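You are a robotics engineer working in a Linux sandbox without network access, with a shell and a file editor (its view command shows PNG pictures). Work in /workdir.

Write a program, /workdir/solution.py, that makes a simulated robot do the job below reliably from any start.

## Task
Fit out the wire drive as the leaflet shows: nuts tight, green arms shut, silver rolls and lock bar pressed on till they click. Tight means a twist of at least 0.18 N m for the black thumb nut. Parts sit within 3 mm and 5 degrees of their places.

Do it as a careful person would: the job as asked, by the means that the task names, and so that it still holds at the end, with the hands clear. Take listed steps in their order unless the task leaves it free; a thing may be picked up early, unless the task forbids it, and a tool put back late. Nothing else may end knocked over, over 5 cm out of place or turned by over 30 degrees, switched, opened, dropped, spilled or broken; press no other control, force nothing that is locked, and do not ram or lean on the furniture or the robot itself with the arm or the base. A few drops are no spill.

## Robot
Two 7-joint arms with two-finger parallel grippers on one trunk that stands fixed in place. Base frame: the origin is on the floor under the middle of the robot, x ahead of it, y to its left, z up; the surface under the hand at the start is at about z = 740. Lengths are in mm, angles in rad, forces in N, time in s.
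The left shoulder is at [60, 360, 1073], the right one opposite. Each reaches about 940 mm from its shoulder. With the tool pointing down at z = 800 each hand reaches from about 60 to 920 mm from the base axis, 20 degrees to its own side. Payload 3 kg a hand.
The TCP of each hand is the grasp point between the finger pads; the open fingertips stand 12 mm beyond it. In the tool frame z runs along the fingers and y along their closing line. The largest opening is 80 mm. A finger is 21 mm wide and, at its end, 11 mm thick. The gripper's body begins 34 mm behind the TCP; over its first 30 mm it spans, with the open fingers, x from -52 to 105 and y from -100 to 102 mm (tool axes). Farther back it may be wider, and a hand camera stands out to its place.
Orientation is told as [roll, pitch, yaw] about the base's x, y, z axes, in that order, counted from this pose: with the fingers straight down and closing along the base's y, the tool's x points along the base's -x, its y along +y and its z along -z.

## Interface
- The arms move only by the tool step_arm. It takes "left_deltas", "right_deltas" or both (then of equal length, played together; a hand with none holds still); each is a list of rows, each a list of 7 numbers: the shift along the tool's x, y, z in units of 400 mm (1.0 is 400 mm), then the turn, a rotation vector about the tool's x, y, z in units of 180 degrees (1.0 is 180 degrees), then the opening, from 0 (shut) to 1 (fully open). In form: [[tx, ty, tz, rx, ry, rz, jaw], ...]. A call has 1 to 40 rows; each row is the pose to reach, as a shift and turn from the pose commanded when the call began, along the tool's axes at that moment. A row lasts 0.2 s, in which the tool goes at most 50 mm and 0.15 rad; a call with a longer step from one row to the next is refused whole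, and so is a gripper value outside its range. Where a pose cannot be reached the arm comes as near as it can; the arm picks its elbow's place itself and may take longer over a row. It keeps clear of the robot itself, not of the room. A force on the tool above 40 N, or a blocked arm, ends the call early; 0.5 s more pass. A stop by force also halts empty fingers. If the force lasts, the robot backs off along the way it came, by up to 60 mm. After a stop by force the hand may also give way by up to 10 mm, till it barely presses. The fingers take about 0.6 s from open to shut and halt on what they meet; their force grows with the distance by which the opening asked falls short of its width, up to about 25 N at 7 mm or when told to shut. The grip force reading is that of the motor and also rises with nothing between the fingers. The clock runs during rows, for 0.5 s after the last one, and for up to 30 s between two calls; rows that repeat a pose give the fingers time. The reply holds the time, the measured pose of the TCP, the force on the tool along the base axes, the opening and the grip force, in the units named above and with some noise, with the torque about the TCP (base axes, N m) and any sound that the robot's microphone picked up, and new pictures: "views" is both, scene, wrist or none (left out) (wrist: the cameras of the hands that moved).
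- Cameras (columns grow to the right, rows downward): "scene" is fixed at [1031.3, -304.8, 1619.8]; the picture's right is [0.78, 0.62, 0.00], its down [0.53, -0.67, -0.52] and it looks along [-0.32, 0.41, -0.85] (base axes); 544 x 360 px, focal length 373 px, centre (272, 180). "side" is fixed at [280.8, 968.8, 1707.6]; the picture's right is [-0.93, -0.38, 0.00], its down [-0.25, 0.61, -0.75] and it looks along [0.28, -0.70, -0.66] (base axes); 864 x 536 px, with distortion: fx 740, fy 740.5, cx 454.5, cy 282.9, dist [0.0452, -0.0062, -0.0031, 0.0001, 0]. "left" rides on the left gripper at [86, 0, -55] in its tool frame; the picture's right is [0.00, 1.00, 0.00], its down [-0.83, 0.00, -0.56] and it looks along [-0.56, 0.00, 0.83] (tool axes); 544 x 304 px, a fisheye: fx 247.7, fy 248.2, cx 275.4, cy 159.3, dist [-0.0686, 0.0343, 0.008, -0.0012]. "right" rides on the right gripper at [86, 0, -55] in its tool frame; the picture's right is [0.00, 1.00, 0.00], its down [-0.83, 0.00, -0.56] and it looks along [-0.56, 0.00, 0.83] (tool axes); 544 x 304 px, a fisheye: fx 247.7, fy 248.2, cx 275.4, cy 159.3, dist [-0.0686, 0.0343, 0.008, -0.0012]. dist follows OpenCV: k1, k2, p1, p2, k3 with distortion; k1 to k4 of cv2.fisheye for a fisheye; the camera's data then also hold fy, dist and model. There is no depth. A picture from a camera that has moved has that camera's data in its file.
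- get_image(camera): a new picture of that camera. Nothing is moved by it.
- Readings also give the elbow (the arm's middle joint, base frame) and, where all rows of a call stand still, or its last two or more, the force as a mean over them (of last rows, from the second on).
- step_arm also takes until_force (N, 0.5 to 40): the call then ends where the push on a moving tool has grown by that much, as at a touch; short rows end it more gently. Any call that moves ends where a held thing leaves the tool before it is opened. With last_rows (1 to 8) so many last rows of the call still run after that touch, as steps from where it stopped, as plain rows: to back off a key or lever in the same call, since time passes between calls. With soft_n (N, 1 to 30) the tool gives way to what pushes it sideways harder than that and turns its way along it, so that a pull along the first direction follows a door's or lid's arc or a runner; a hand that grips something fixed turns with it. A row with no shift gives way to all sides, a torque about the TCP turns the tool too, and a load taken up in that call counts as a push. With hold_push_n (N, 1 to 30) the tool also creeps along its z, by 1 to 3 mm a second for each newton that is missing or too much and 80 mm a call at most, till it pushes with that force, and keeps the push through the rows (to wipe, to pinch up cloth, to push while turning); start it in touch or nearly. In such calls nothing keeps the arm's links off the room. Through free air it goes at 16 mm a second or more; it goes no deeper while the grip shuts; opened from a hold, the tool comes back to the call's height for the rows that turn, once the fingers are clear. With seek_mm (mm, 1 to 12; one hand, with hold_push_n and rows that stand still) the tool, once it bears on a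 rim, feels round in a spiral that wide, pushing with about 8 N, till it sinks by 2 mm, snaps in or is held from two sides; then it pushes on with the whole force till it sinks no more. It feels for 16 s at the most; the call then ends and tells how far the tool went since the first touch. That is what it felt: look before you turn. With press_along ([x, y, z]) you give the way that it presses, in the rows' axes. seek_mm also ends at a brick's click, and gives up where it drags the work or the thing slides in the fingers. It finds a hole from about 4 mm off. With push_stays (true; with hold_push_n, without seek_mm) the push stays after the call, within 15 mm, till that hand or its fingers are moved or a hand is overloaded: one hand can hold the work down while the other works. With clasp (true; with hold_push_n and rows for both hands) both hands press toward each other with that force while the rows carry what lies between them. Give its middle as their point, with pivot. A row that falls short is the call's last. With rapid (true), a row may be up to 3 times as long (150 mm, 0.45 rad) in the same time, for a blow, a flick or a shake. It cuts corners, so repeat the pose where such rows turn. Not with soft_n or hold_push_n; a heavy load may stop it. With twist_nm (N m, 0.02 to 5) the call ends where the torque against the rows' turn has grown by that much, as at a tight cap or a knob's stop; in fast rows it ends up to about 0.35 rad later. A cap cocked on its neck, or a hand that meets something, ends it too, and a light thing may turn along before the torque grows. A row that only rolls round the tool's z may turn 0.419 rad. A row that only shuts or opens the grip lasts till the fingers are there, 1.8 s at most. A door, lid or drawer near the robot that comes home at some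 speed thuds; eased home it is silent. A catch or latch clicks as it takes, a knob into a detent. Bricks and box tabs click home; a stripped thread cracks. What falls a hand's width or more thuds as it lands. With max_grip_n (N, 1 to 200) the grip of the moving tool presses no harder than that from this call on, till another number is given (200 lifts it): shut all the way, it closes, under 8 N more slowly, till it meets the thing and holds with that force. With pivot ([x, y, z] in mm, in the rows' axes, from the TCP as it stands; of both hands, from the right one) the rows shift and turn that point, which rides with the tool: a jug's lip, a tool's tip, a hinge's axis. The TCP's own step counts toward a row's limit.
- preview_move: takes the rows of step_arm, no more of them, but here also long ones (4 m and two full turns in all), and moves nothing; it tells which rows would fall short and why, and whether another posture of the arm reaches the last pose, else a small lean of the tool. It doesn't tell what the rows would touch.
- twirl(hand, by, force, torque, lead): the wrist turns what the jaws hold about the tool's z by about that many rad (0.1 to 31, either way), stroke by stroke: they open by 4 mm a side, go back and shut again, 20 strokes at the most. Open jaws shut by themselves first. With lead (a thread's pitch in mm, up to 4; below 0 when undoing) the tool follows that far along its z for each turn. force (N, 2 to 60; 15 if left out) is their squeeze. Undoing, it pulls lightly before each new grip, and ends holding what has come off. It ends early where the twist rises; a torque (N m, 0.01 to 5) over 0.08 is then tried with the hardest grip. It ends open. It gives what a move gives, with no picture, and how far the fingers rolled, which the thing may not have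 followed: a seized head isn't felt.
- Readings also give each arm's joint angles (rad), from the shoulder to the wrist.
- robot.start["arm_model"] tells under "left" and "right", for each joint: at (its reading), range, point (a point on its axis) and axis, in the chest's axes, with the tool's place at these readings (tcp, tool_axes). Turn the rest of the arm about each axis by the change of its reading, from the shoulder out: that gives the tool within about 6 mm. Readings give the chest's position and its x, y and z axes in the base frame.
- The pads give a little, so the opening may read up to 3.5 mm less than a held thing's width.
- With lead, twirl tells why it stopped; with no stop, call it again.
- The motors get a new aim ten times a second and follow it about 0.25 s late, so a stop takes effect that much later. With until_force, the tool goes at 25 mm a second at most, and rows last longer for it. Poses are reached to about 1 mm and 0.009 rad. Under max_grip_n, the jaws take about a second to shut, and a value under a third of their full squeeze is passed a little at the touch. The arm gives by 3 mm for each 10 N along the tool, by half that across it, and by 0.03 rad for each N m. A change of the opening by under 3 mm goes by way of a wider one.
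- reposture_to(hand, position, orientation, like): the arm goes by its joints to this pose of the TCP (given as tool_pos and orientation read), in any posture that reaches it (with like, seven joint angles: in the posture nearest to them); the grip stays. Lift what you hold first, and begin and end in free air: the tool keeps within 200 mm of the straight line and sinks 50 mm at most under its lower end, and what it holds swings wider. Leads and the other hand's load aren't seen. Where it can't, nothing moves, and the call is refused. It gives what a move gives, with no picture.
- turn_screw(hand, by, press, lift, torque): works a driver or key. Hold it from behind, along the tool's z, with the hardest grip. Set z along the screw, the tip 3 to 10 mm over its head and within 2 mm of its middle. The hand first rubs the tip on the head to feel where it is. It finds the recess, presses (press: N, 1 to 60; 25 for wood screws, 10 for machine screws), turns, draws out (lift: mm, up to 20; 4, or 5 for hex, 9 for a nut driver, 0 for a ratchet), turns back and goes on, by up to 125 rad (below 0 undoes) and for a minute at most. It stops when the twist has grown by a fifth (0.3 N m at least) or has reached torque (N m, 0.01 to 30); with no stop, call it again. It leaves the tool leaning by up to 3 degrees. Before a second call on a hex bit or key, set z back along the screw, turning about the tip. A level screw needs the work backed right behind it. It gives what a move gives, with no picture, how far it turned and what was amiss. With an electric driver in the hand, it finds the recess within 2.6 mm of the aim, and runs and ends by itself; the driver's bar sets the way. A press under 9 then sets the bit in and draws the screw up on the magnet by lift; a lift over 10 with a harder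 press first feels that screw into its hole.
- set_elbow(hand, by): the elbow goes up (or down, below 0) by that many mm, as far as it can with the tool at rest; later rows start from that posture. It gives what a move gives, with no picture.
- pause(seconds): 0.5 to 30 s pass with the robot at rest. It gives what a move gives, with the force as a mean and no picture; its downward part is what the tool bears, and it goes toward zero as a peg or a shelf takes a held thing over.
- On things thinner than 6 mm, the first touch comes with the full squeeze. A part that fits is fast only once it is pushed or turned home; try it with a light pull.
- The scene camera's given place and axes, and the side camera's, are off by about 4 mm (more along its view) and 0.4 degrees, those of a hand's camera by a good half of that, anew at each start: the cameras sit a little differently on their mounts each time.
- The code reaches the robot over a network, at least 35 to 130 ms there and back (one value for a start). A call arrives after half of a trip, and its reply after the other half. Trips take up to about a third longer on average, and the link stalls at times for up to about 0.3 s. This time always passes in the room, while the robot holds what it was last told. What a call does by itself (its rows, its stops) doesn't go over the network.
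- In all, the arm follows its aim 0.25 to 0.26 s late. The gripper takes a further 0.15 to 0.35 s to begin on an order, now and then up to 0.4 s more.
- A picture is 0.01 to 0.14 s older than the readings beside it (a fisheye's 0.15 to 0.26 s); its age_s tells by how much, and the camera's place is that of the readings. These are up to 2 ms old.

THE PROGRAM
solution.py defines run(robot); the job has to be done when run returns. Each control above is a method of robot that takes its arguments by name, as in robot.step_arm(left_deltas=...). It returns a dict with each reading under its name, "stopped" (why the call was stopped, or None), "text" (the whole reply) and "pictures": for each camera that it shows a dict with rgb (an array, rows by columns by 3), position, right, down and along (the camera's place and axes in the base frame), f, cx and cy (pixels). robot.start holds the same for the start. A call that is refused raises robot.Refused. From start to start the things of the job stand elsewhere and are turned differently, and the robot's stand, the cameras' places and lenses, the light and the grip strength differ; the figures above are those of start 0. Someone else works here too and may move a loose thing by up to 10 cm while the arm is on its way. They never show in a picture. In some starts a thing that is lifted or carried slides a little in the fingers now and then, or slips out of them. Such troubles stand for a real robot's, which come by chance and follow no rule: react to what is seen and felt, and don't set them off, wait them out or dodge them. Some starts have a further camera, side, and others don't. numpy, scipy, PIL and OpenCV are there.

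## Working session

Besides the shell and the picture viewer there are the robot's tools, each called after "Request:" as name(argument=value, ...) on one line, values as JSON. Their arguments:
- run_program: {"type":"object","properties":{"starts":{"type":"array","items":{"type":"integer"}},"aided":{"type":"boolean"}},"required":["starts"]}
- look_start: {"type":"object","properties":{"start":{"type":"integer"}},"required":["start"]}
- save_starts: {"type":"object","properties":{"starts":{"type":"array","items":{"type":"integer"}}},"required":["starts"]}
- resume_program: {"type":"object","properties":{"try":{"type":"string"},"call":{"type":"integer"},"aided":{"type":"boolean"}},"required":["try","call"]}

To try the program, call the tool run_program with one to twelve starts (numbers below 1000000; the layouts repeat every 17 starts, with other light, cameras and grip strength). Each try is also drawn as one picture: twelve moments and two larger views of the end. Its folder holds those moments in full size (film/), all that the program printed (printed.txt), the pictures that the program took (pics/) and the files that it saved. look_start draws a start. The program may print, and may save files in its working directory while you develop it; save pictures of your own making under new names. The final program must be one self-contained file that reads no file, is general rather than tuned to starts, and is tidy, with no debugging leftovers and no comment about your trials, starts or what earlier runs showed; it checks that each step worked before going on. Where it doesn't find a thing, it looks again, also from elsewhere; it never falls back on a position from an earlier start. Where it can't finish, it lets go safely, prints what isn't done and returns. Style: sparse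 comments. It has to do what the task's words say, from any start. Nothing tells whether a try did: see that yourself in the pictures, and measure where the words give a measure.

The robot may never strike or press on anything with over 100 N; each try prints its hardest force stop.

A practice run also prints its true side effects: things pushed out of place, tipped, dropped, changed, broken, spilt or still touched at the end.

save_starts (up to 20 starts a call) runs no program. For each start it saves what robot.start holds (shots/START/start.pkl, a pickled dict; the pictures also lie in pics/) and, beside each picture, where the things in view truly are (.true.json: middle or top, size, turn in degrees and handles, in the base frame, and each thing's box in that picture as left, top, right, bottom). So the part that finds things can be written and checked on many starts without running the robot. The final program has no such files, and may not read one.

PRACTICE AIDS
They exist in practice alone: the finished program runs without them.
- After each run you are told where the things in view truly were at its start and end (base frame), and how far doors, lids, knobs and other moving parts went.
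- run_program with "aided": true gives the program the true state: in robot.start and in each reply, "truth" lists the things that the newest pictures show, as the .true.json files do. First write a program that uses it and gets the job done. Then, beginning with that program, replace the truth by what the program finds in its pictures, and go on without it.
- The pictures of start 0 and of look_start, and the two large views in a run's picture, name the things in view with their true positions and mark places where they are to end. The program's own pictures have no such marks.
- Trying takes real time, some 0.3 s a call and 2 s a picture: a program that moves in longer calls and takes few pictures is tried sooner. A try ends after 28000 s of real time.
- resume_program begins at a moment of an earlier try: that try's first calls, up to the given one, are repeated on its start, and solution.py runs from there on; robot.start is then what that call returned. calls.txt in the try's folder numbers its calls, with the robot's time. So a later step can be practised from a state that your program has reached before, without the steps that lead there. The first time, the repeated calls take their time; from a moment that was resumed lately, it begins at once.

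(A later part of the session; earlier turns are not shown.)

View /workdir/runs/050_start521/film.png

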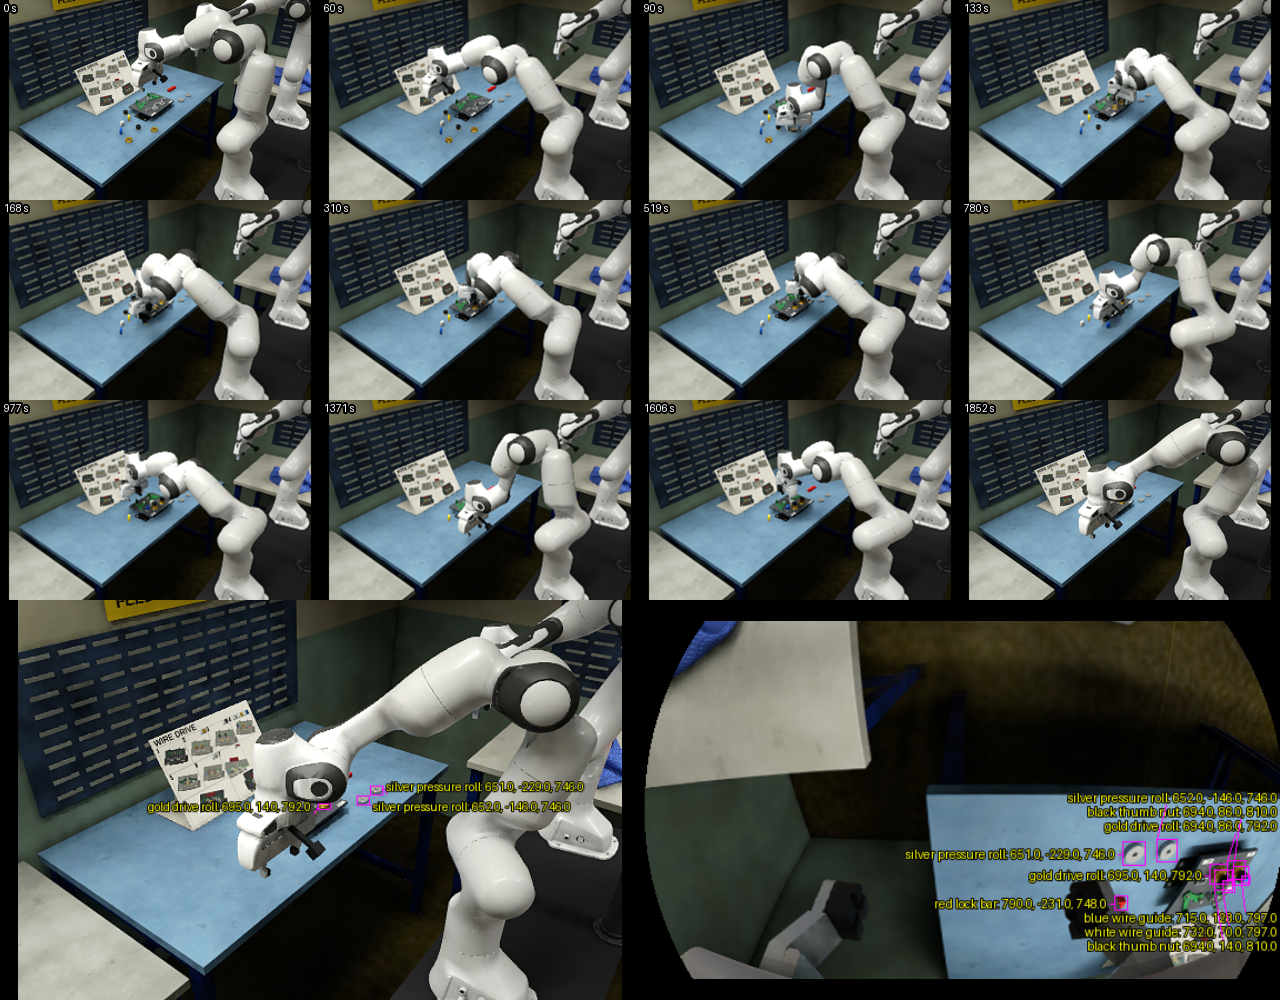

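```bash
cd /workdir && cat src/e_job.py
```

```text
# ---------------------------------------------------------------- planning grasps

TIP_GAP = 3.2
LANDING_PITCHES = np.arange(-0.9, 1.2, 0.025)
LANDING_UPS = np.array([tool_frame(stance_at(0, 0, 0, 0, pitch))[2, :3] for pitch in LANDING_PITCHES])
LANDING_FLOORS = (LANDING_UPS @ np.vstack([finger_points(0), BODY_POINTS]).T).min(1)


@dataclass(eq=False)
class Grasp:
    hand: Hand
    stance: np.ndarray
    final: bool
    cost: float
    opening: float = 0.0

    def resembles(self, other):
        own, theirs = tool_frame(self.stance), tool_frame(other.stance)
        return length(own[:2, 3] - theirs[:2, 3]) < 8 and np.abs((own * theirs)[:3, 1:3].sum(0)).min() > 0.955


def squared(part, closing, width=None):
    """The part's pose once pads closing along this line have turned it square, and that turn."""
    local = closing @ part.pose[:3, :3]
    faces = np.eye(3) * np.copysign(1, local)
    if part.kind.round:
        faces[:2] = (local * [1, 1, 0] + 1e-9) / length(local[:2] + 1e-9)
    misfit = 0 if width is None else np.abs(np.subtract(part.kind.size, width)) / 4
    turn = turn_between(part.pose[:3, :3] @ faces[np.argmax(faces @ local - misfit)], closing)
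    return turned(part.pose, 0, turn), length(turn)


def gripped(part, hand, final):
    """The part's pose in the shut hand, squared or caught by its corners; None if the opening fits neither."""
    closing = hand.tool[:3, 1]
    poses = [squared(part, closing)[0]] if final else [squared(part, closing, hand.opening + 1)[0], part.pose]
    for pose in poses:
        if -4 < hand.opening - np.ptp(apply(pose, part.kind.corners) @ closing) < 2.5:
            held = inverse(hand.tool) @ pose
            held[1, 3] = 0
            return held
    return None


def landing(kind, held):
    """How a held part is best set down: what it then lacks of upright, the pitch and the TCP's height."""
    heights = -(LANDING_UPS @ apply(held, kind.corners).T).min(1)
    turns, tilts = kind.attitude(LANDING_UPS @ held[:3, :3])
    lacks = turns + 3.5 * tilts + 5 * np.maximum(1.3 - LANDING_FLOORS - heights, 0)
    best = np.argmin(lacks)
    return lacks[best], LANDING_PITCHES[best], heights[best]


def upright_options(part, leaning):
    """Yields stances with their awkwardness; a part can be fitted from a grasp of 0."""
    kind = part.kind
    if kind.round:
        turns = [(yaw, 0) for yaw in np.arange(-PI, PI, PI / 18)]
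    else:
        skews = np.arange(-7, 8) * 0.12 if kind is BAR else np.arange(-5, 7) * PI / 12
        turns = [(heading(-part.pose[:3, 0]) + skew + PI * reverse,
                  min(1.5 * abs(skew), 0.1 + 1.5 * (PI / 2 - abs(skew))) + 0.01 * reverse)
                 for skew in skews for reverse in (0, 1)]
    shifts = (0, -24, 24) if kind is BAR else (0,)
    # A silver roll is held off centre, which keeps the fingers clear of the guides' holders.
    ahead = 3 if kind is SILVER else 0
    leans = [(0, 0, 0)]
    if leaning:
        leans = itertools.product((-0.56, -0.46, -0.35, -0.2, -0.1, 0, 0.1, 0.2, 0.35, 0.5, 0.65, 0.8, 0.95, 1.1),
                                  np.arange(-3, 4) * 0.15, (0, 4))
    for (pitch, roll, lift), (yaw, skewed), shift in itertools.product(leans, turns, shifts):
        if abs(roll) < kind.size[2] / 70:
            centre = apply(part.pose, (shift, 0, 0)) + [0, 0, kind.grip_height + lift]
            awkward = abs(pitch) + 1.5 * abs(roll) + lift / 20 + abs(shift) / 80 + skewed
            for hand_yaw in yaw + 2 * PI * np.arange(-1, 2):
                yield stance_at(*centre + frame(yaw=hand_yaw)[:3, 0] * ahead, hand_yaw, pitch, roll), awkward


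def free_options(part, bench, firm):
    """Yields stances for a part in any pose; leaning the other way to set it down rights it."""
    kind, rolls = part.kind, (0,) if firm else (-0.4, -0.2, 0, 0.2, 0.4)
    first = heading(max(part.pose[:3, :3].T[2 * kind.round:], key=lambda axis: length(axis[:2])))
    for yaw, roll in itertools.product(first + np.arange(0, 2 * PI, PI / 12), rolls):
        forward, closing, _ = frame(yaw=yaw)[:3, :3].T
        pose, skew = squared(part, closing)
        if skew > 0.6:
            continue
        core = apply(pose, kind.core(closing @ pose[:3, :3], firm))
        end, width = np.ptp(core @ forward) / 2, np.ptp(apply(pose, kind.corners) @ closing)
        shifts = [0] + [side * shift for side in (1, -1) for shift in (max(end - 9, 5), end + 3)[:2 - kind.round]]
        for pitch, shift, lift in itertools.product(LANDING_PITCHES[::4], shifts, (-8, -2, 3, 6.5)):
            stance = stance_at(*(core.mean(0) + shift * forward)[:2], core[:, 2].max() + lift, yaw, pitch)
            lowest = (bench + TIP_GAP + 12 * np.cos(pitch) + 10.5 * abs(np.sin(pitch))
                      + (width / 2 + 16) * abs(np.sin(roll)))
            if stance[2] < lowest - 5:
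                continue
            stance[2] = max(stance[2], lowest)
            held = inverse(tool_frame(stance)) @ pose
            x, _, z = apply(inverse(tool_frame(stance)), core).T
            padded = np.c_[x, z][(np.abs(x) < 9.5) & (z > -8) & (z < 11 - width / 2 * abs(np.sin(roll)))]
            hold = 3.5 * length(padded.std(0)) if len(padded) else 0
            if hold > 6 and apply(held, kind.corners)[:, 2].min() > -19:
                awkward = 1 + 2 * landing(kind, held)[0] + 1.5 * skew + 0.1 * abs(pitch) + abs(roll) + 5 / hold
                for whole_turns in (-2, -1, 0):
                    yield stance + stance_at(0, 0, 0, 2 * PI * whole_turns, 0, roll), awkward


def fit_fingers(grasp, part, bench):
    """Sets the grasp's opening and keeps its tips off the bench; tells whether the pads get a hold."""
    body = apply(part.pose, part.kind.filling)
    sweep = apply(inverse(tool_frame(grasp.stance)), np.vstack([body - [0, 0, t] for t in (0, 6, 12, 18)]))
    between = sweep[(np.abs(sweep[:, 0]) < 14) & (sweep[:, 2] < 14)]
    grasp.opening = min(80.0, 2 * np.abs(between[:, 1]).max(initial=0) + 14)
    lowest = apply(tool_frame(grasp.stance), finger_points(grasp.opening))[:, 2].min()
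    grasp.stance[2] += max(0, bench + TIP_GAP - lowest)
    tips = apply(tool_frame(grasp.stance), lattice((0,), np.array([-0.5, 0.5]) * part.kind.size[1], (12,)))
    return grasp.opening < 80 and (tips[:, 2].max() < body[:, 2].max() - 4.5 or not part.upright)


def shuts_freely(grasp, part, heights):
    """Whether the part is all that the fingers meet as they shut."""
    closing = tool_frame(grasp.stance)[:3, 1]
    width = np.ptp(apply(squared(part, closing)[0], part.kind.corners) @ closing)
    return all(grasp.hand.clearance(heights, grasp.stance, opening, wide=False) > 1
               for opening in np.arange(width + 2, grasp.opening - 6, 12))


# ---------------------------------------------------------------- the job

class Job:
    def __init__(self, robot):
        self.robot = robot
        self.left, self.right = Hand(robot, 'left'), Hand(robot, 'right')
        self.scene = Scene(bench=740.0)
        self.failed_grasps = []

    # ---- looking

    def over_drive(self, x, y, z, yaw=0.0, pitch=0.0):
        drive = self.scene.drive
        return stance_at(*apply(drive, (x, y, z)), heading(drive[:3, 0]) + yaw, pitch)

    def parking(self, hand):
        return stance_at(430, hand.side * 520, self.scene.bench + 260)

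    def park(self, hand):
        if length(hand.stance[:3] - self.parking(hand)[:3]) > 30:
            hand.travel(self.parking(hand), self.scene.heights())

    def go(self, hand, stance, **options):
        """Travels to the stance, with the other hand out of the way."""
        self.park(self.right if hand is self.left else self.left)
        return hand.travel(stance, self.scene.heights(), **options)

    def look_from(self, hand, stance):
        lacking = 10 - hand.clearance(self.scene.heights(), stance)
        self.go(hand, raised(stance, max(lacking, 0)), views='wrist')
        return hand.view()

    def find_drive(self):
        scene, left = self.scene, self.left
        self.right.move(self.parking(self.right))
        for x, y in ((640, 80), (560, 330), (560, -120), (480, 80), (700, 330)):
            left.move(stance_at(x, y, scene.bench + 270), views='wrist')
            view = left.view()
            if scene.spot_drive(view) and scene.fit_drive([view], (6, 4, 2), place=True) > 0.5:
                break
            scene.drive = left.camera.bench_tint = None
        else:
            raise GiveUp('the drive was not found')
        scene.note(view)
        stances = [(-10, 0, 115, 1.2, 0), (-50, 0, 130, 0, -0.35), (-80, 0, 110, 0, 0.35),
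                   (-20, 30, 105, -PI / 2, 0), (-40, 10, 120, -2.7, -0.2)]
        views = [view] + [self.look_from(left, self.over_drive(*stance)) for stance in stances]
        if scene.fit_drive(views, (8, 5, 3, 2, 2), place=True, mount=True) < 0.6:
            raise GiveUp('the drive could not be measured')
        scene.loose, scene.paper_edge = [], scene.paper_edge[:0]
        for view in views:
            scene.note(view)

    def lookouts(self):
        places = [(-130, 250), (10, 250), (-130, -200), (0, -200), (0, -370), (-130, -370),
                  (-230, 30), (-130, 420), (10, 420)]
        stances = [self.over_drive(x, y, 160) for x, y in places]
        stances += [self.over_drive(x, side * 260, 150, -side * PI / 2) for side in (1, -1) for x in (-120, 20)]
        stances += [self.over_drive(20, 60, 130, yaw) for yaw in (-1.2, 1.2)]
        stances += [self.over_drive(-130, y, 140, -2.8) for y in (0, 250)]
        return [(self.left if stance[1] > 0 else self.right, stance) for stance in stances]

    def lookouts_over(self, spot, height=150):
        hand = self.left if spot[1] > -40 else self.right
        return [(hand, hand.drawn_in(stance_at(*spot[:2], self.scene.bench + height, hand.side * yaw), 770))
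                for yaw in (0, -1.1, -2.2, -3.3, 1.2)]

    def search(self, lookouts, found):
        """Looks from one place after another until found() holds."""
        for hand, stance in lookouts:
            if not found() and hand.reaches(stance):
                self.scene.note(self.look_from(hand, stance))

    def survey(self):
        scene, lookouts = self.scene, self.lookouts
        self.find_drive()
        self.search(lookouts()[:2], lambda: False)
        view = self.look_from(self.right, self.over_drive(-70, -40, 130, 0.6))
        scene.fit_drive([view], (10, 6, 3, 2), mount=True)
        self.search(lookouts()[2:4], lambda: False)
        self.search(lookouts()[4:], lambda: all(scene.missing(kind) <= 0 for kind in KINDS))

    def look_round(self, kind, spot, expected=None):
        scene = self.scene
        height = map_value(scene.heights(without=expected)[2], spot) - scene.bench + 55 + 0.6 * max(kind.size)
        views = []
        for hand, stance in self.lookouts_over(spot, height):
            if hand.reaches(stance):
                hand.jaw = 80
                views.append(self.look_from(hand, stance))
        return views

    def examine(self, kind, spot, expected=None, views=None):
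        """Looks at a spot from all round; returns the part that lies there, in whatever pose."""
        scene, views = self.scene, views or self.look_round(kind, spot, expected)
        scene.loose = [part for part in scene.loose if part is not expected]
        part = fit_stray(scene, views, kind, spot) if len(views) > 1 else None
        if part and part.score > 0.36 and map_value(grow(scene.extent(), 2), part.centre):
            part.orient_like(expected.pose if expected else scene.drive @ frame(yaw=PI / 2))
            scene.loose = best_apart([part] + scene.loose)
            return part
        return None

    def hunt(self, kind, lookouts):
        """Examines whatever has the kind's colour and isn't accounted for; keeps the best match."""
        scene, tried, found = self.scene, [], []

        def convinced():
            return any(part.score > 0.55 for part in found)

        for hand, stance in lookouts:
            if hand.reaches(stance) and not convinced():
                for spot in Evidence(scene, self.look_from(hand, stance), kind).spots(scene):
                    if all(length(spot - old) > 30 for old in tried) and not convinced():
                        tried.append(spot)
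                        found += filter(None, [self.examine(kind, spot)])
        found.sort(key=lambda part: -part.score)
        scene.loose = [part for part in scene.loose if part not in found[1:]]
        return bool(found)

    def find_fallen(self, fall):
        for hand in (self.left, self.right):
            hand.rise(max(self.scene.bench + 160 - hand.stance[2], 0), step=10)
            hand.jaw = 80
        near = [lookout for spot in fall.way for lookout in self.lookouts_over(spot, 160)[:2]]
        self.hunt(fall.kind, near + self.lookouts())

    # ---- fetching

    def plan_grasp(self, part, heights, freedom):
        """The best grasp; freedom 0 allows only one to fit the part from, 1 to 3 ever more awkward ones."""
        options = []
        for stance, awkward in (upright_options(part, leaning=freedom == 1) if freedom < 2
                                else free_options(part, self.scene.bench, firm=freedom == 2)):
            for hand in (self.left, self.right):
                final = hand is self.left and awkward == 0
                if -3.8 < hand.side * stance[3] < 2.7 and (final or freedom):
                    cost = awkward + (0 if final else 1) + 0.03 * abs(stance[3] + hand.side * 0.8)
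                    options.append(Grasp(hand, stance.copy(), final, cost))
        best = None
        for grasp in sorted(options, key=lambda grasp: grasp.cost):
            if best and grasp.cost >= best.cost:
                break
            if not (grasp.hand.reaches(grasp.stance) and not any(map(grasp.resembles, self.failed_grasps))
                    and fit_fingers(grasp, part, self.scene.bench) and shuts_freely(grasp, part, heights)):
                continue
            for spare, wide, extra in ((0, True, 0), (0, False, 0.2), (6, False, 0.5)):
                if grasp.hand.clearance(heights, grasp.stance, grasp.opening - spare, wide) > 1:
                    grasp.opening -= spare
                    grasp.cost += extra
                    best = grasp if not best or grasp.cost < best.cost else best
                    break
        return best

    def grasp_for(self, part):
        heights = self.scene.heights(without=part)
        grasps = (self.plan_grasp(part, heights, freedom) for freedom in range(0 if part.upright else 2, 4))
        return next(filter(None, grasps), None)

    def confirm(self, part, grasp):
        """Looks at the part from close by; returns it anew if it lies where it was last seen."""
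        scene = self.scene
        if part.tumbled:
            return self.examine(part.kind, part.centre, expected=part)
        grasp.hand.jaw = grasp.opening
        hover = raised(grasp.stance, 20)
        hover[:3] -= 45 * tool_frame(hover)[:3, 2]
        around = self.lookouts_over(part.centre)
        for hand, stance in [(grasp.hand, hover)] + around:
            for new in scene.note(self.look_from(hand, stance)):
                if new.overlaps(part) or part.overlaps(new):
                    new.orient_like(part.pose)
                    scene.loose = [old for old in scene.loose if not old.overlaps(new)] + [new]
                    return new if new.kind is part.kind and length(new.centre - part.centre) < 3.5 else None
            if part not in scene.loose:
                break
        scene.loose = [old for old in scene.loose if old is not part]
        self.search(around, lambda: scene.missing(part.kind) <= 0)
        return None

    def fetch(self, seat):
        """Ends with a part for the seat held squarely in the upright left hand."""
        kind = seat.kind

        def plans():
            return [(part, planned(part)) for part in self.scene.loose if part.kind is kind and planned(part)]

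        for _ in range(20):
            if seat.clicks and self.scene.drive_clear():
                self.shut_arms()
            planned = cache(self.grasp_for)
            self.search(self.lookouts(), plans)
            if not plans():
                if self.hunt(kind, self.lookouts()):
                    continue
                raise GiveUp(f'no {kind.name} was found within reach')
            part = self.confirm(*min(plans(), key=lambda plan: (not plan[0].tumbled, plan[1].cost - plan[0].score)))
            grasp = part and self.grasp_for(part)
            if grasp and self.pick(part, grasp):
                if grasp.final:
                    return
                self.set_down(grasp.hand)
        raise GiveUp(f'the {kind.name} could not be picked up')

    def pick(self, part, grasp):
        hand, kind = grasp.hand, part.kind
        hand.jaw = grasp.opening
        top = apply(part.pose, kind.corners)[:, 2].max()
        self.scene.loose.remove(part)
        held = (self.go(hand, raised(grasp.stance, max(20, top + 20 - grasp.stance[2])))
                and hand.move(grasp.stance, step=2.5, until_force=6))
        if held:
            hand.set_jaw(0, views='wrist')
            pose = gripped(part, hand, grasp.final)
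            held = pose is not None
        if held:
            hand.load, hand.lifted_at = Part(kind, pose, tumbled=part.tumbled), part.centre
            if part.tumbled:
                hand.rise(15, until_force=12)
                held = not hand.stopped
        if not held:
            print(f'The grasp of a {kind.name} failed')
            hand.load = None
            self.failed_grasps.append(grasp)
            if part.score > 0.48:
                self.scene.loose.append(Part(kind, part.pose, part.score, tumbled=True))
            hand.set_jaw(grasp.opening)
            hand.rise(45, until_force=12)
        return held

    def landings(self, hand, heights, tipped):
        """Yields stances that set the load down on bare bench, the most promising first."""
        scene, load = self.scene, hand.load
        bare = ndimage.binary_closing(scene.free, iterations=3) & (heights[0] < scene.bench + 1)
        room = ndimage.distance_transform_edt(bare) * CELL
        spots = MAP_POINTS[::6, ::6][room[::6, ::6] > 30]
        beyond = np.maximum(length(spots - self.left.shoulder[:2]) - (650 if tipped else 765), 0)
        costs = (length(spots - hand.stance[:2]) / (1 + 4 * tipped) + 4 * beyond
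                 - np.minimum(map_value(room, spots), 70 + 50 * tipped))
        _, pitch, height = landing(load.kind, load.pose)
        for spot in spots[np.argsort(costs)][:400]:
            for turn in sorted(np.arange(-8, 9) * 0.4, key=abs):
                stance = stance_at(*spot, scene.bench + height, hand.stance[3] + turn, pitch)
                if (-3.8 < hand.side * stance[3] < 2.7 and hand.reaches(stance)
                        and map_value(room, apply(tool_frame(stance) @ load.pose, load.kind.corners)).min() > 18
                        and hand.clearance(heights, stance, hand.opening + 10) > 0):
                    yield stance

    def free_spot(self, hand):
        """A landing from which the part is best picked up again, or else one nearer the left hand."""
        kind, heights = hand.load.kind, self.scene.heights()
        tipped = landing(kind, hand.load.pose)[0] >= 1
        options = []
        for stance in itertools.islice(self.landings(hand, heights, tipped), 10 if tipped else 600):
            placed = Part(kind, laid_down(kind, tool_frame(stance) @ hand.load.pose, self.scene.bench))
            grasp = self.plan_grasp(placed, heights, 2 * tipped)
            if grasp and grasp.final:
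                return stance
            options.append((grasp.cost if grasp else length(stance[:3] - self.left.shoulder), stance))
        if not options:
            raise GiveUp(f'there is no room to set the {kind.name} down')
        return min(options, key=lambda option: option[0])[1]

    def set_down(self, hand):
        load = hand.load
        for _ in range(3):
            stance = self.free_spot(hand)
            self.go(hand, raised(stance, 14))
            if 'blocked' not in hand.stopped:
                hand.move(raised(stance, -5), step=2, until_force=3)
            if 'blocked' not in hand.stopped:
                break
            self.scene.free &= length(MAP_POINTS - stance[:2]) > 60
        pose = laid_down(load.kind, hand.tool @ load.pose, self.scene.bench)
        self.release(hand, 10)
        self.scene.loose.append(Part(load.kind, pose, 0.7, load.tumbled))

    def release(self, hand, gap):
        hand.load = None
        hand.set_jaw(hand.opening + gap)
        hand.rise(40, views='wrist')

    # ---- fitting

    def seating_stance(self, seat):
        """The stance that brings the load to its place; a nut's, to the start of its thread."""
        stance = self.over_drive(*seat.place, seat.hand_yaw)
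        stance[:3] -= tool_frame(stance)[:3, :3] @ self.left.load.centre
        return raised(stance, 6 * (seat.kind is NUT))

    def check_load(self):
        """Allows for a slide of the load in the fingers; tells whether it is still held squarely."""
        load = self.left.load
        slide = find_slide(self.left.view(), load, self.scene.bodies())
        if slide is not None and abs(slide) > 1.5:
            load.pose = frame(z=slide) @ load.pose
        return slide is not None

    def insert(self, seat):
        """Brings the load home; tells whether it got there."""
        hand = self.left

        def short():
            return hand.tool[2, 3] > home[2] + 4.5

        hover = raised(self.seating_stance(seat), seat.lead_in + 14)
        self.go(hand, hover, views='wrist')
        silent = 0
        for _ in range(2):
            if not self.check_load():
                break
            home, hand.sounds = self.seating_stance(seat), ''
            hand.move(raised(home, -2), step=2.5, until_force=4)
            if short():
                hand.press(5, rows=8)
            if short():
                hand.press(max(8, seat.push), seek_mm=4)
            hand.press(seat.push)
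            if 'snap' in hand.sounds if seat.clicks else not short():
                return True
            silent += hand.tool[2, 3] < home[2] + 2
            hand.rise(hover[2] - hand.stance[2], until_force=10)
            hand.move(hover, step=4, until_force=10, views='wrist')
        if silent == 2 and seat.kind is BAR:
            # A bar that goes all the way on without a click is upside down.
            hand.load.pose = hand.load.pose @ frame(roll=PI)
        hand.load.tumbled = True
        return False

    def tighten(self, seat):
        """Spins the nut down, then turns it with the hardest grip; tells whether it holds the twist."""
        hand, hand.load = self.left, None
        start = raised(self.over_drive(*seat.place, 1.0), NUT.grip_height + 1)
        twists = []
        for _ in range(10):
            hand.read(self.robot.twirl(hand=hand.name, by=31, force=15, torque=0.15, lead=1.0))
            hand.aim, hand.jaw = hand.tool, min(80.0, hand.opening)
            if not hand.stopped:
                hand.move(stance_at(*hand.stance[:4]))
            elif hand.move(start, until_force=10):
                twists.append(self.turn_hard())
                if max(twists) >= (2 * TIGHT if len(twists) < 3 else TIGHT):
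                    print(f'The {seat.label} is tight: {max(twists):.2f} N m')
                    return True
        return False

    def turn_hard(self, limit=0.45):
        """Turns on until the pads slip; returns the greatest twist felt."""
        hand, twist = self.left, 0.0
        hand.set_jaw(0)
        hand.stay(3)
        for _ in range(5):
            hand.play([hand.stance + stance_at(0, 0, 0, -0.05 * k) for k in range(1, 11)], twist_nm=limit)
            if 'torque grew' in hand.stopped:
                return limit
            twist = max(twist, hand.torque[2])
        return twist

    def sits(self, seat):
        """Checks by sight that a part is at its place; if not, notes where it is."""
        scene, home = self.scene, Part(seat.kind, self.scene.seat_pose(seat))

        def seen(views):
            pose, share = align_part(views, seat.kind, home.pose, (1, 1, 3, 0, 0, 0), scene.bodies(), (4, 2.5, 2))
            return share > 0.6 and length(pose[:3, 3] - home.centre) < 2.5

        if not (seen([self.left.view()]) or seen(views := self.look_round(seat.kind, home.centre))):
            part = self.examine(seat.kind, home.centre, views=views)
            if not (part and part.upright and length(part.centre - home.centre) < 3):
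                return False
            scene.loose.remove(part)
        scene.fitted[seat] = home
        if all(other in scene.fitted for other in SEATS if other.kind is seat.kind):
            scene.loose = [part for part in scene.loose if part.kind is not seat.kind]
        return True

    def fit(self, seat):
        for _ in range(12):
            try:
                self.fetch(seat)
                if not self.insert(seat):
                    print(f'The {seat.label} needs a new grip')
                    self.set_down(self.left)
                    continue
                fast = seat.kind is not NUT or self.tighten(seat)
                self.release(self.left, 8)
                if self.sits(seat):
                    if fast:
                        return
                    del self.scene.fitted[seat]
                    break
            except Dropped as fall:
                print(f'The {seat.label} slipped out of the fingers')
                self.find_fallen(fall)
        raise GiveUp(f'the {seat.label} would not go on')

    def recheck(self, seat):
        """Looks at a guide corner on, which shows any lean; fits it anew if it has been knocked."""
        self.left.jaw = 80
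        self.look_from(self.left, raised(self.over_drive(*seat.place, -2.4), 52))
        del self.scene.fitted[seat]
        if not self.sits(seat):
            print(f'The {seat.label} has been knocked')
            self.fit(seat)

    def pusher(self, side, angle, gap=0.0):
        """The stance at which the shut fingertips stand behind an arm's roll pin, or else its handle."""
        bare = SILVER_SEATS[side < 0] not in self.scene.fitted
        post, radius, height = (ROLL_PIN * [1, side], 4, 23) if bare else (HANDLE * [1, side], 8, 30)
        back = heading(side * np.array([-post[1], post[0]]))
        pose = self.scene.drive @ arm_frame(side, angle) @ frame(*post, height, back) @ frame(radius + 10.5 + gap)
        stances = [stance_at(*pose[:3, 3], heading(pose[:3, 0]), pitch) for pitch in np.arange(0, -0.3, -0.02)]
        return next((stance for stance in stances if self.left.reaches(stance, 4)), stances[-1])

    def push_arm(self, side):
        hand, angle = self.left, self.scene.arm_angles[side]
        start = self.pusher(side, angle, gap=5)
        hand.jaw = 0
        self.go(hand, raised(start, 24))
        if hand.move(start, step=4, until_force=6):
            angles = np.r_[np.arange(angle + 0.04, 0.08, -0.05), np.arange(0.08, -0.09, -0.015)]
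            hand.play([self.pusher(side, at) for at in angles], until_force=6)
            hand.move(hand.stance - stance_at(*4 * hand.tool[:3, 0]), step=3)
        hand.rise(40)

    def shut_arms(self):
        """Looks at the arms and pushes them until both are shut."""
        for _ in range(8):
            self.left.jaw = 80
            self.scene.measure_arms(self.look_from(self.left, self.over_drive(-10, 0, 110, -PI / 2)))
            if not self.scene.open_arms():
                return
            self.push_arm(self.scene.open_arms()[0])
        raise GiveUp('an arm would not shut')

    def do(self):
        self.survey()
        for seat in SEATS:
            self.fit(seat)
        for seat in GUIDE_SEATS:
            self.recheck(seat)
        print('The wire drive is fitted out')

    def stand_down(self):
        """Puts down whatever is held and takes the hands clear."""
        for hand in (self.left, self.right):
            if hand.load:
                with suppress(Dropped):
                    self.set_down(hand)
        for hand in (self.left, self.right):
            hand.jaw = 80
            if self.scene.drive is not None:
                self.park(hand)


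def run(robot):
    job = Job(robot)
    try:
        job.do()
    except (GiveUp, robot.Refused) as reason:
        undone = [seat.label for seat in SEATS if seat not in job.scene.fitted]
        undone += ['arms shut'] * bool(job.scene.open_arms())
        print(f'Not done: {", ".join(undone)}; {reason}')
    with suppress(GiveUp, robot.Refused):
        job.stand_down()
```

```bash
cd /workdir && cat src/c_stray.py && cat src/a_shapes.py
```

```text
# ---------------------------------------------------------------- parts that have fallen

LYING = [frame(), frame(roll=PI), frame(pitch=PI / 2), frame(roll=PI / 2)]
HOLE_HEIGHT = -5


def laid_down(kind, pose, level):
    """The nearest pose in which the part lies flat at this level."""
    up = pose[2, :3]
    axis = np.argmax(np.abs(up))
    face = np.eye(3)[axis] * np.sign(up[axis])
    if kind.round:
        face = np.array([0, 0, np.sign(up[2])]) if abs(up[2]) > 0.7 else up * [1, 1, 0]
    flat = turned(pose, 0, turn_between(pose[:3, :3] @ face, (0, 0, 1)))
    flat[2, 3] += level - apply(flat, kind.corners)[:, 2].min()
    return flat


class Evidence:
    """What a view tells of a part in an unknown pose: pixels count for it or against it."""

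    def __init__(self, scene, view, kind):
        self.view, self.kind = view, kind
        masks, light = view.colours(), view.image.mean(2)
        drive = grow(view.cover(scene.drive_bodies()), 2) > 0
        plate = (view.cover([(DRIVE[:1], scene.drive)]) > 0) & view.clear
        known = grow(view.cover([part.body for part in scene.parts()] + scene.leaflet), 2) > 0
        scene.note_free(view, masks['bench'] & ~drive)
        beyond = ~drive & ~map_value(scene.extent(), view.on_level(view.camera.pixels, scene.bench))
        bench = light[masks['bench']]
        lit = np.median(bench if bench.size else light)
        masks['dark'] |= light < 0.3 * lit
        grey = np.median(light[plate]) if plate.any() else 0
        masks['dark'] &= ~drive | plate & (light < 0.5 * grey)
        masks['pale'] &= ~drive | plate & (light > 1.3 * grey)
        fittings = (grow(view.cover([(DRIVE[3:], scene.drive)]), 1) > 0) & (kind.colour == 'pale')
        against = np.where(plate, -0.6, np.where(drive, -0.2, -1.0))
        if kind.colour == 'pale':
            # In the hand's shadow a pale part looks dark.
            against[masks['dark'] & ~drive & ~beyond] = 0
        if kind is SILVER:
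            # Bare metal mirrors the plate, or darkly the bench.
            against[drive & (light > 0.7 * grey) & ~masks['green'] & ~masks['bench']] = 0
            against[masks['bench'] & (light < 0.8 * lit)] = -0.3
        favour, counted = (1 - 0.7 * fittings) * ~beyond, view.clear & ~known
        self.weights = {colour: np.float32(np.where(masks[colour], favour, against) * counted)
                        for colour in kind.coats}
        self.votes = np.max(list(self.weights.values()), 0)
        self.plate, self.beside = plate, masks['bench'] | drive | known | beyond

    def spots(self, scene):
        """Places of blobs that could be the part."""
        labels, count = ndimage.label(ndimage.binary_opening(self.votes > 0.5, iterations=2))
        for blob in (labels == k + 1 for k in range(count)):
            level = scene.drive[2, 3] if self.plate[blob].mean() > 0.5 else scene.bench
            spot = self.view.on_level(np.argwhere(blob).mean(0)[::-1], level + 10)
            distance = length(spot - self.view.eye)
            area = blob.sum() * (distance / self.view.camera.focal[0]) ** 2
            rim = (grow(blob, 6) > grow(blob, 2)) & self.view.clear
            if distance < 420 and 150 < area < 3 * np.prod(sorted(self.kind.size)[1:]):
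                if self.beside[rim].mean() > 0.5:
                    yield spot

    def support(self, pose):
        """The sum of the weights under the part's silhouette, and its area, both in mm2."""
        eye = apply(inverse(pose), self.view.eye)
        layers = sorted(zip(self.kind.shapes, self.kind.coats),
                        key=lambda layer: abs((layer[0].low + layer[0].high) / 2 - eye[2]))
        origin = np.round(self.view.project(pose[:3, 3])) - 80
        taken, total = np.zeros((161, 161), np.uint8), 0.0
        for shape, colour in layers:
            before = taken.copy()
            self.view.paint(taken, apply(pose, shape.corners), origin)
            rows, cols = np.nonzero(taken > before)
            total += ndimage.map_coordinates(self.weights[colour], [rows + origin[1], cols + origin[0]], order=0).sum()
        return np.array([total, taken.sum()]) * (length(eye) / self.view.camera.focal[0]) ** 2


def climb(merit, pose, steps):
    best = merit(pose)
    for shift, turn in steps:
        moves = [move for move in np.diag(np.repeat([shift, turn], 3)) if move.any()]
        for _ in range(8):
            start = best
            for move, sign in itertools.product(moves, (1, -1)):
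                trial = turned(pose, sign * move[:3], sign * move[3:])
                if (value := merit(trial)) > best:
                    best, pose = value, trial
            if best == start:
                break
    return best, pose


def hole_shows(view, pose):
    """How plainly the view shows the wire hole of a guide in this pose."""
    side = np.sign(pose[:3, 0] @ (view.eye - pose[:3, 3]))
    hole = apply(pose, (12 * side, 0, HOLE_HEIGHT))
    facing = side * pose[:3, 0] @ (view.eye - hole) / length(view.eye - hole)
    return (facing > 0.2) * view.sample(view.dots, hole[None])[0]


def fit_stray(scene, views, kind, spot):
    """The best pose for a part that lies anyhow near the spot."""
    clues = [Evidence(scene, view, kind) for view in views]
    grid = lattice(range(-45, 46, 3), range(-45, 46, 3), range(6, 76, 3)) + [*spot[:2], scene.bench]
    votes = sum(clue.view.sample(cv2.blur(clue.votes, (15, 15)), grid) for clue in clues)
    middle = grid[np.argmax(ndimage.uniform_filter(votes.reshape(31, 31, -1), 3))]

    def merit(pose):
        return sum(clue.support(pose)[0] for clue in clues)

    def refined(guess, slack=(3, 3, 3, 0.2, 0.2, 0.2), reaches=(5, 3, 2), bonus=0.0):
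        pose, share = align_part(views, kind, guess, slack, scene.bodies(), reaches)
        total, area = sum(clue.support(pose) for clue in clues)
        depths = scene.intrusion(apply(pose, kind.filling))
        overlap = max(depths.max() - 3, 0) / 20 + 3 * max(np.mean(depths > 0) - 0.3, 0)
        return Part(kind, pose, (total / max(area, 1) + share) / 2 + bonus - overlap, tumbled=True)

    if kind.round:
        starts = LYING[:1 + (kind is NUT)] + [frame(yaw=k * PI / 4) @ LYING[2] for k in range(8 if kind is NUT else 4)]
    else:
        starts = [frame(yaw=k * PI / 4) @ lying for k in range(4) for lying in (LYING[0], *LYING[2:])]
    rough = [climb(merit, frame(*middle) @ start, [(5, 0), (3, 0.3)]) for start in starts]
    fits = []
    for _, pose in sorted(rough, key=lambda found: -found[0])[:4]:
        _, pose = climb(merit, pose, [(2, 0.15), (1, 0.07)])
        fits.append(refined(pose))
        for level in (scene.bench, scene.drive[2, 3]):
            flat = laid_down(kind, pose, level)
            if abs(flat[2, 3] - pose[2, 3]) < 7:
                fits.append(refined(flat, (3, 3, 0, 0, 0, 0.2), bonus=0.06))
    best = max(fits, key=lambda part: part.score)
    best = max(best, refined(best.pose, reaches=(8, 6, 4, 3, 2)), key=lambda part: part.score)
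    if kind in GUIDES:
        best.pose = max(best.pose, best.pose @ frame(roll=PI),
                        key=lambda pose: sum(hole_shows(view, pose) for view in views))
    return best


def find_slide(view, load, others):
    """How far a held part has slid along the fingers; None if it isn't seen to be held squarely."""
    def slid(by):
        return view.tool @ frame(z=by) @ load.pose

    if load.kind in GUIDES:
        slides = np.arange(-12, 10.1, 0.5)
        marks = np.array([hole_shows(view, slid(by)) for by in slides])
        slide = np.median(slides[marks > 0.8 * marks.max()]) if marks.max() > 0.3 else None
        return slide if slide is not None and slide > -6 else None
    fits = [align_part([view], load.kind, slid(by), (0.7, 0.7, 3, 0, 0.04, 0), others, axes=view.tool[:3, :3])
            for by in (0, 3, -3, 6, 9)]
    slides = np.array([(pose - slid(0))[:3, 3] @ view.tool[:3, 2] for pose, _ in fits])
    shares = np.array([share for _, share in fits]) - 0.005 * np.abs(slides)
    return slides[shares.argmax()] if shares.max() > 0.45 else None
"""Fits out the wire drive: gold rolls, thumb nuts, guides, arms, silver rolls, lock bar.

Lengths are in mm and angles in rad. Poses are 4x4 matrices in the base frame; a tool
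pose is also written as a stance, (x, y, z, yaw, pitch, roll).
"""
import itertools
from contextlib import suppress
from dataclasses import dataclass
from functools import cache, cached_property

import cv2
import numpy as np
from scipy import ndimage
from scipy.optimize import least_squares
from scipy.spatial.transform import Rotation

PI = np.pi
TIGHT = 0.18
TOOL_DOWN = np.diag([-1.0, 1.0, -1.0, 1.0])


class GiveUp(Exception):
    pass


class Dropped(Exception):
    def __init__(self, kind, start, end):
        super().__init__(kind.name)
        self.kind, self.way = kind, np.linspace(start, end, 1 + int(length(end - start) / 70))


# ---------------------------------------------------------------- geometry

def frame(x=0.0, y=0.0, z=0.0, yaw=0.0, pitch=0.0, roll=0.0):
    cy, sy, cp, sp = np.cos(yaw), np.sin(yaw), np.cos(pitch), np.sin(pitch)
    cr, sr = np.cos(roll), np.sin(roll)
    return np.array([[cy * cp, cy * sp * sr - sy * cr, cy * sp * cr + sy * sr, x],
                     [sy * cp, sy * sp * sr + cy * cr, sy * sp * cr - cy * sr, y],
                     [-sp, cp * sr, cp * cr, z],
                     [0, 0, 0, 1.0]])


def nudge(shift, rotation):
    pose = frame(*shift)
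    pose[:3, :3] = Rotation.from_rotvec(rotation).as_matrix()
    return pose


def turned(pose, shift, rotation=(0, 0, 0)):
    """The pose shifted, and turned about its own origin, along the outer axes."""
    result = nudge((0, 0, 0), rotation) @ pose
    result[:3, 3] = pose[:3, 3] + shift
    return result


def turn_between(start, end):
    return Rotation.align_vectors([end], [start])[0].as_rotvec()


def stance_at(x, y, z, yaw=0.0, pitch=0.0, roll=0.0):
    return np.array([x, y, z, yaw, pitch, roll], float)


def raised(stance, height):
    return stance + stance_at(0, 0, height)


def tool_frame(stance):
    return frame(*stance) @ TOOL_DOWN


def inverse(pose):
    return np.linalg.inv(pose)


def apply(pose, points):
    return np.asarray(points, float) @ pose[:3, :3].T + pose[:3, 3]


def rotation_vector(pose):
    return Rotation.from_matrix(pose[:3, :3]).as_rotvec()


def heading(vector):
    return np.arctan2(vector[1], vector[0])


def wrap(angle, period=2 * PI):
    return (angle + period / 2) % period - period / 2


def length(vectors):
    return np.linalg.norm(vectors, axis=-1)


def lattice(*axes):
    return np.array(list(itertools.product(*axes)), float)


class Prism:
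    """An upright convex solid; edges names those that show: top, bottom, sides."""

    def __init__(self, outline, low, high, edges, solid):
        self.outline, self.low, self.high = outline, low, high
        self.edges, self.solid = edges, solid
        count = len(outline)
        self.corners = np.c_[np.tile(outline, (2, 1)), np.repeat([low, high], count)]
        self.sides = np.roll(outline, -1, 0) - outline
        walls = np.c_[self.sides[:, 1], -self.sides[:, 0], np.zeros(count)]
        walls /= length(walls)[:, None]
        self.normals = np.vstack([walls, [0, 0, 1], [0, 0, -1]])
        self.offsets = np.r_[(walls[:, :2] * outline).sum(1), high, -low]

    def depths(self, points):
        return (self.offsets - points @ self.normals.T).min(1)

    def hides(self, points, eye):
        outside = points @ self.normals.T - self.offsets + 0.25
        rate = (eye - points) @ self.normals.T
        crossing = -outside / np.where(rate == 0, 1e-9, rate)
        return np.where(rate < 0, crossing, 0).max(1) < np.where(rate >= 0, crossing, 1).min(1)

    def edge_points(self, eye, spacing):
        """Rows of (point, direction) along the edges that can be seen from the eye."""
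        facing = self.normals @ eye > self.offsets
        walls, lines = facing[:-2], []
        for i, (corner, side) in enumerate(zip(self.outline, self.sides)):
            if 't' in self.edges and (walls[i] or facing[-2]):
                lines.append((*corner, self.high, *side, 0))
            if 'b' in self.edges and (walls[i] or facing[-1]):
                lines.append((*corner, self.low, *side, 0))
            if 's' in self.edges and walls[i] != walls[i - 1]:
                lines.append((*corner, self.low, 0, 0, self.high - self.low))
        rows = []
        for line in np.array(lines):
            size = length(line[3:])
            count = max(1, int(size / spacing))
            rows += [(*(line[:3] + line[3:] * (k + 0.5) / count), *line[3:] / size)
                     for k in range(count)]
        return np.array(rows).reshape(-1, 6)


def disc(x, y, radius, low, high, edges='', solid=True):
    count = 36 if radius > 10 else 18
    angles = np.arange(count) * 2 * PI / count
    outline = np.c_[x + radius * np.cos(angles), y + radius * np.sin(angles)]
    return Prism(outline, low, high, edges, solid)


def block(x, y, long, wide, low, high, edges='', solid=True, yaw=0.0):
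    corners = np.array([[1, -1, 0], [1, 1, 0], [-1, 1, 0], [-1, -1, 0]]) * [long / 2, wide / 2, 0]
    return Prism(apply(frame(x, y, 0, yaw), corners)[:, :2], low, high, edges, solid)


def link(end, wide, low, high, edges):
    return block(end[0] / 2, end[1] / 2, length(end), wide, low, high, edges, yaw=heading(end))


# ---------------------------------------------------------------- the kit

@dataclass(eq=False)
class Kind:
    name: str
    colour: str
    size: tuple
    shapes: list
    grip_height: float
    round: bool = False
    faces_alike: bool = False

    @cached_property
    def corners(self):
        return np.vstack([shape.corners for shape in self.shapes if shape.solid])

    @cached_property
    def filling(self):
        """Points all through the part."""
        points = lattice(*(np.linspace(-size / 2, size / 2, int(size / 4) + 2) for size in self.size))
        return points[length(points[:, :2]) < self.size[0] / 2 + 1] if self.round else points

    def core(self, closing, firm):
        """Points that pads closing along this line can bear on, as seen along it."""
        if self.round and abs(closing[2]) < 0.7:
            low = self.shapes[0].low if firm else -self.size[2] / 2
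            return lattice((0,), (0,), np.linspace(low, self.size[2] / 2, 9))
        return self.filling * (0.8 if self.round else 1)

    @property
    def coats(self):
        """The colour of each solid."""
        return [self.colour, 'gold', 'gold'] if self is NUT else [self.colour]

    def attitude(self, up):
        """From the upward direction in the part's axes: quarter turns short of upright, and tilt."""
        x, y, z = np.moveaxis(np.abs(up), -1, 0)
        side = np.hypot(x, y) if self.round else np.maximum(x, y)
        turns = np.where(z > side, 2 * (up[..., 2] < 0), 1 + ((y > x) & (self is BAR)))
        return turns, np.arccos(np.clip(np.maximum(z, side), 0, 1))


def roll(name, colour, bore):
    shapes = [disc(0, 0, 19.7, -6, 6, 'tb'), disc(0, 0, bore, 5.9, 6, 't', solid=False)]
    return Kind(name, colour, (40, 40, 12), shapes, 8.5, round=True, faces_alike=True)


def guide(colour, shade):
    return Kind(colour + ' guide', shade, (24, 12, 34), [block(0, 0, 24, 12, -17, 17, 'tbs')], 12)


GOLD = roll('gold roll', 'gold', 8.8)
SILVER = roll('silver roll', 'pale', 5.4)
NUT = Kind('thumb nut', 'dark', (28, 28, 24),
           [disc(0, 0, 13.8, -1.3, 12, 'tbs'), disc(0, 0, 11.3, -12, -9.5, 'b'),
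            disc(0, 0, 8, -9.5, -1.3)], 8.5, round=True)
GUIDES = BLUE, YELLOW, WHITE = guide('blue', 'blue'), guide('yellow', 'yellow'), guide('white', 'pale')
BAR = Kind('lock bar', 'red', (78, 22, 16), [block(0, 0, 78, 22, -8, 8, 'tbs')], 7, faces_alike=True)
KINDS = (GOLD, NUT, BLUE, YELLOW, WHITE, SILVER, BAR)

# The drive's frame lies on top of its plate, midway between the arms' pivots; x points
# from the gears to the handles and y to the side marked IN.
PLATE_HEIGHT = 40
PIVOT_Y = 92
ARM_OPEN = PI / 4
ROLL_PIN = np.array([-24.6, -55.9])
HANDLE = np.array([18.6, -67.8])


def drive_shapes():
    shapes = [block(-12.9, 0, 184.2, 228.8, -10, 0, 't'),
              block(-12.9, 0, 170, 215, -PLATE_HEIGHT, -10),
              block(-32, 0, 82, 280, -PLATE_HEIGHT, -35),
              disc(18.8, 0, 7.9, 0, 23.9, 'tsb'), disc(18.8, 0, 4.2, 23.9, 37.5, 'ts')]
    for y in (-88.3, 88.3):
        shapes.append(block(-95, y, 12.5, 34.5, 0, 0.1, 't', solid=False))
    for y in (-36, 36):
        shapes += [disc(-65.5, y, 19.6, 0, 6.3, 't'), disc(-65.5, y, 7.6, 6.3, 17.8, 'tsb'),
                   disc(-65.5, y, 2.9, 17.8, 32, 'ts')]
    for y in (-78, 0, 78):
        shapes += [block(-45.1, y, 18.7, 30.7, 0, 9.2, 't'),
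                   block(-45.1, y, 14, 25.9, 9.1, 9.2, 't', solid=False)]
    return shapes


def arm_shapes(side):
    pin, handle = ROLL_PIN * [1, side], HANDLE * [1, side]
    return [disc(0, 0, 12, 0, 5.9, 't'), disc(*pin, 15, 0, 5.9, 't'),
            link(pin, 16, 0, 5.9, 't'), link(handle, 13.8, 0, 5.9, 't'),
            disc(*handle, 7.8, 0, 23.6, 'ts'), disc(*handle, 4.3, 23.6, 35.6, 'ts'),
            disc(*pin, 3.9, 5.9, 19, 'ts'), disc(0, 0, 6, 5.9, 10)]


def arm_frame(side, angle):
    return frame(0, side * PIVOT_Y, 0, side * angle)


DRIVE = drive_shapes()
ARMS = {1: arm_shapes(1), -1: arm_shapes(-1)}


@dataclass(eq=False)
class Seat:
    label: str
    kind: Kind
    place: tuple
    lead_in: float
    push: float
    clicks: bool = False
    hand_yaw: float = -PI / 2


# In the leaflet's order; lead_in is the height above its place at which a part meets it.
GOLD_SEATS = [Seat('left gold roll', GOLD, (-65.5, 36, 12.2), 26, 6),
              Seat('right gold roll', GOLD, (-65.5, -36, 12.2), 26, 6)]
NUT_SEATS = [Seat('left thumb nut', NUT, (-65.5, 36, 30.2), 14, 4),
             Seat('right thumb nut', NUT, (-65.5, -36, 30.2), 14, 4)]
GUIDE_SEATS = [Seat('blue guide', BLUE, (-45.1, 78, 17), 9.2, 6),
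               Seat('white guide', WHITE, (-45.1, -78, 17), 9.2, 6),
               Seat('yellow guide', YELLOW, (-45.1, 0, 17), 9.2, 6)]
SILVER_SEATS = [Seat('left silver roll', SILVER, (-24.6, 36.1, 12), 13, 12, True, 0),
                Seat('right silver roll', SILVER, (-24.6, -36.1, 12), 13, 12, True, 0)]
BAR_SEAT = Seat('lock bar', BAR, (18.7, 0, 32), 13.5, 12, clicks=True)
SEATS = GOLD_SEATS + NUT_SEATS + GUIDE_SEATS + SILVER_SEATS + [BAR_SEAT]


@dataclass(eq=False)
class Part:
    kind: Kind
    pose: np.ndarray
    score: float = 1.0
    tumbled: bool = False

    @property
    def upright(self):
        turns, tilt = self.kind.attitude(self.pose[2, :3])
        return turns == 0 and tilt < 0.06

    @property
    def centre(self):
        return self.pose[:3, 3]

    @property
    def body(self):
        return self.kind.shapes, self.pose

    def orient_like(self, pose):
        """Of the poses that look the same, takes the one nearest to this."""
        rolls = (0, PI) if self.kind.faces_alike else (0,)
        self.pose = max((self.pose @ frame(yaw=yaw, roll=roll) for yaw in (0, PI) for roll in rolls),
                        key=lambda own: (own * pose)[:3, :3].sum(0) @ (1, 0, 3))

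    def overlaps(self, other):
        own, theirs = apply(self.pose, self.kind.filling), apply(other.pose, other.kind.corners)
        level = (own[:, 2] > theirs[:, 2].min() + 3) & (own[:, 2] < theirs[:, 2].max() - 3)
        return (length(own[level, :2] - other.centre[:2]) < 0.4 * other.kind.size[1]).any()
```

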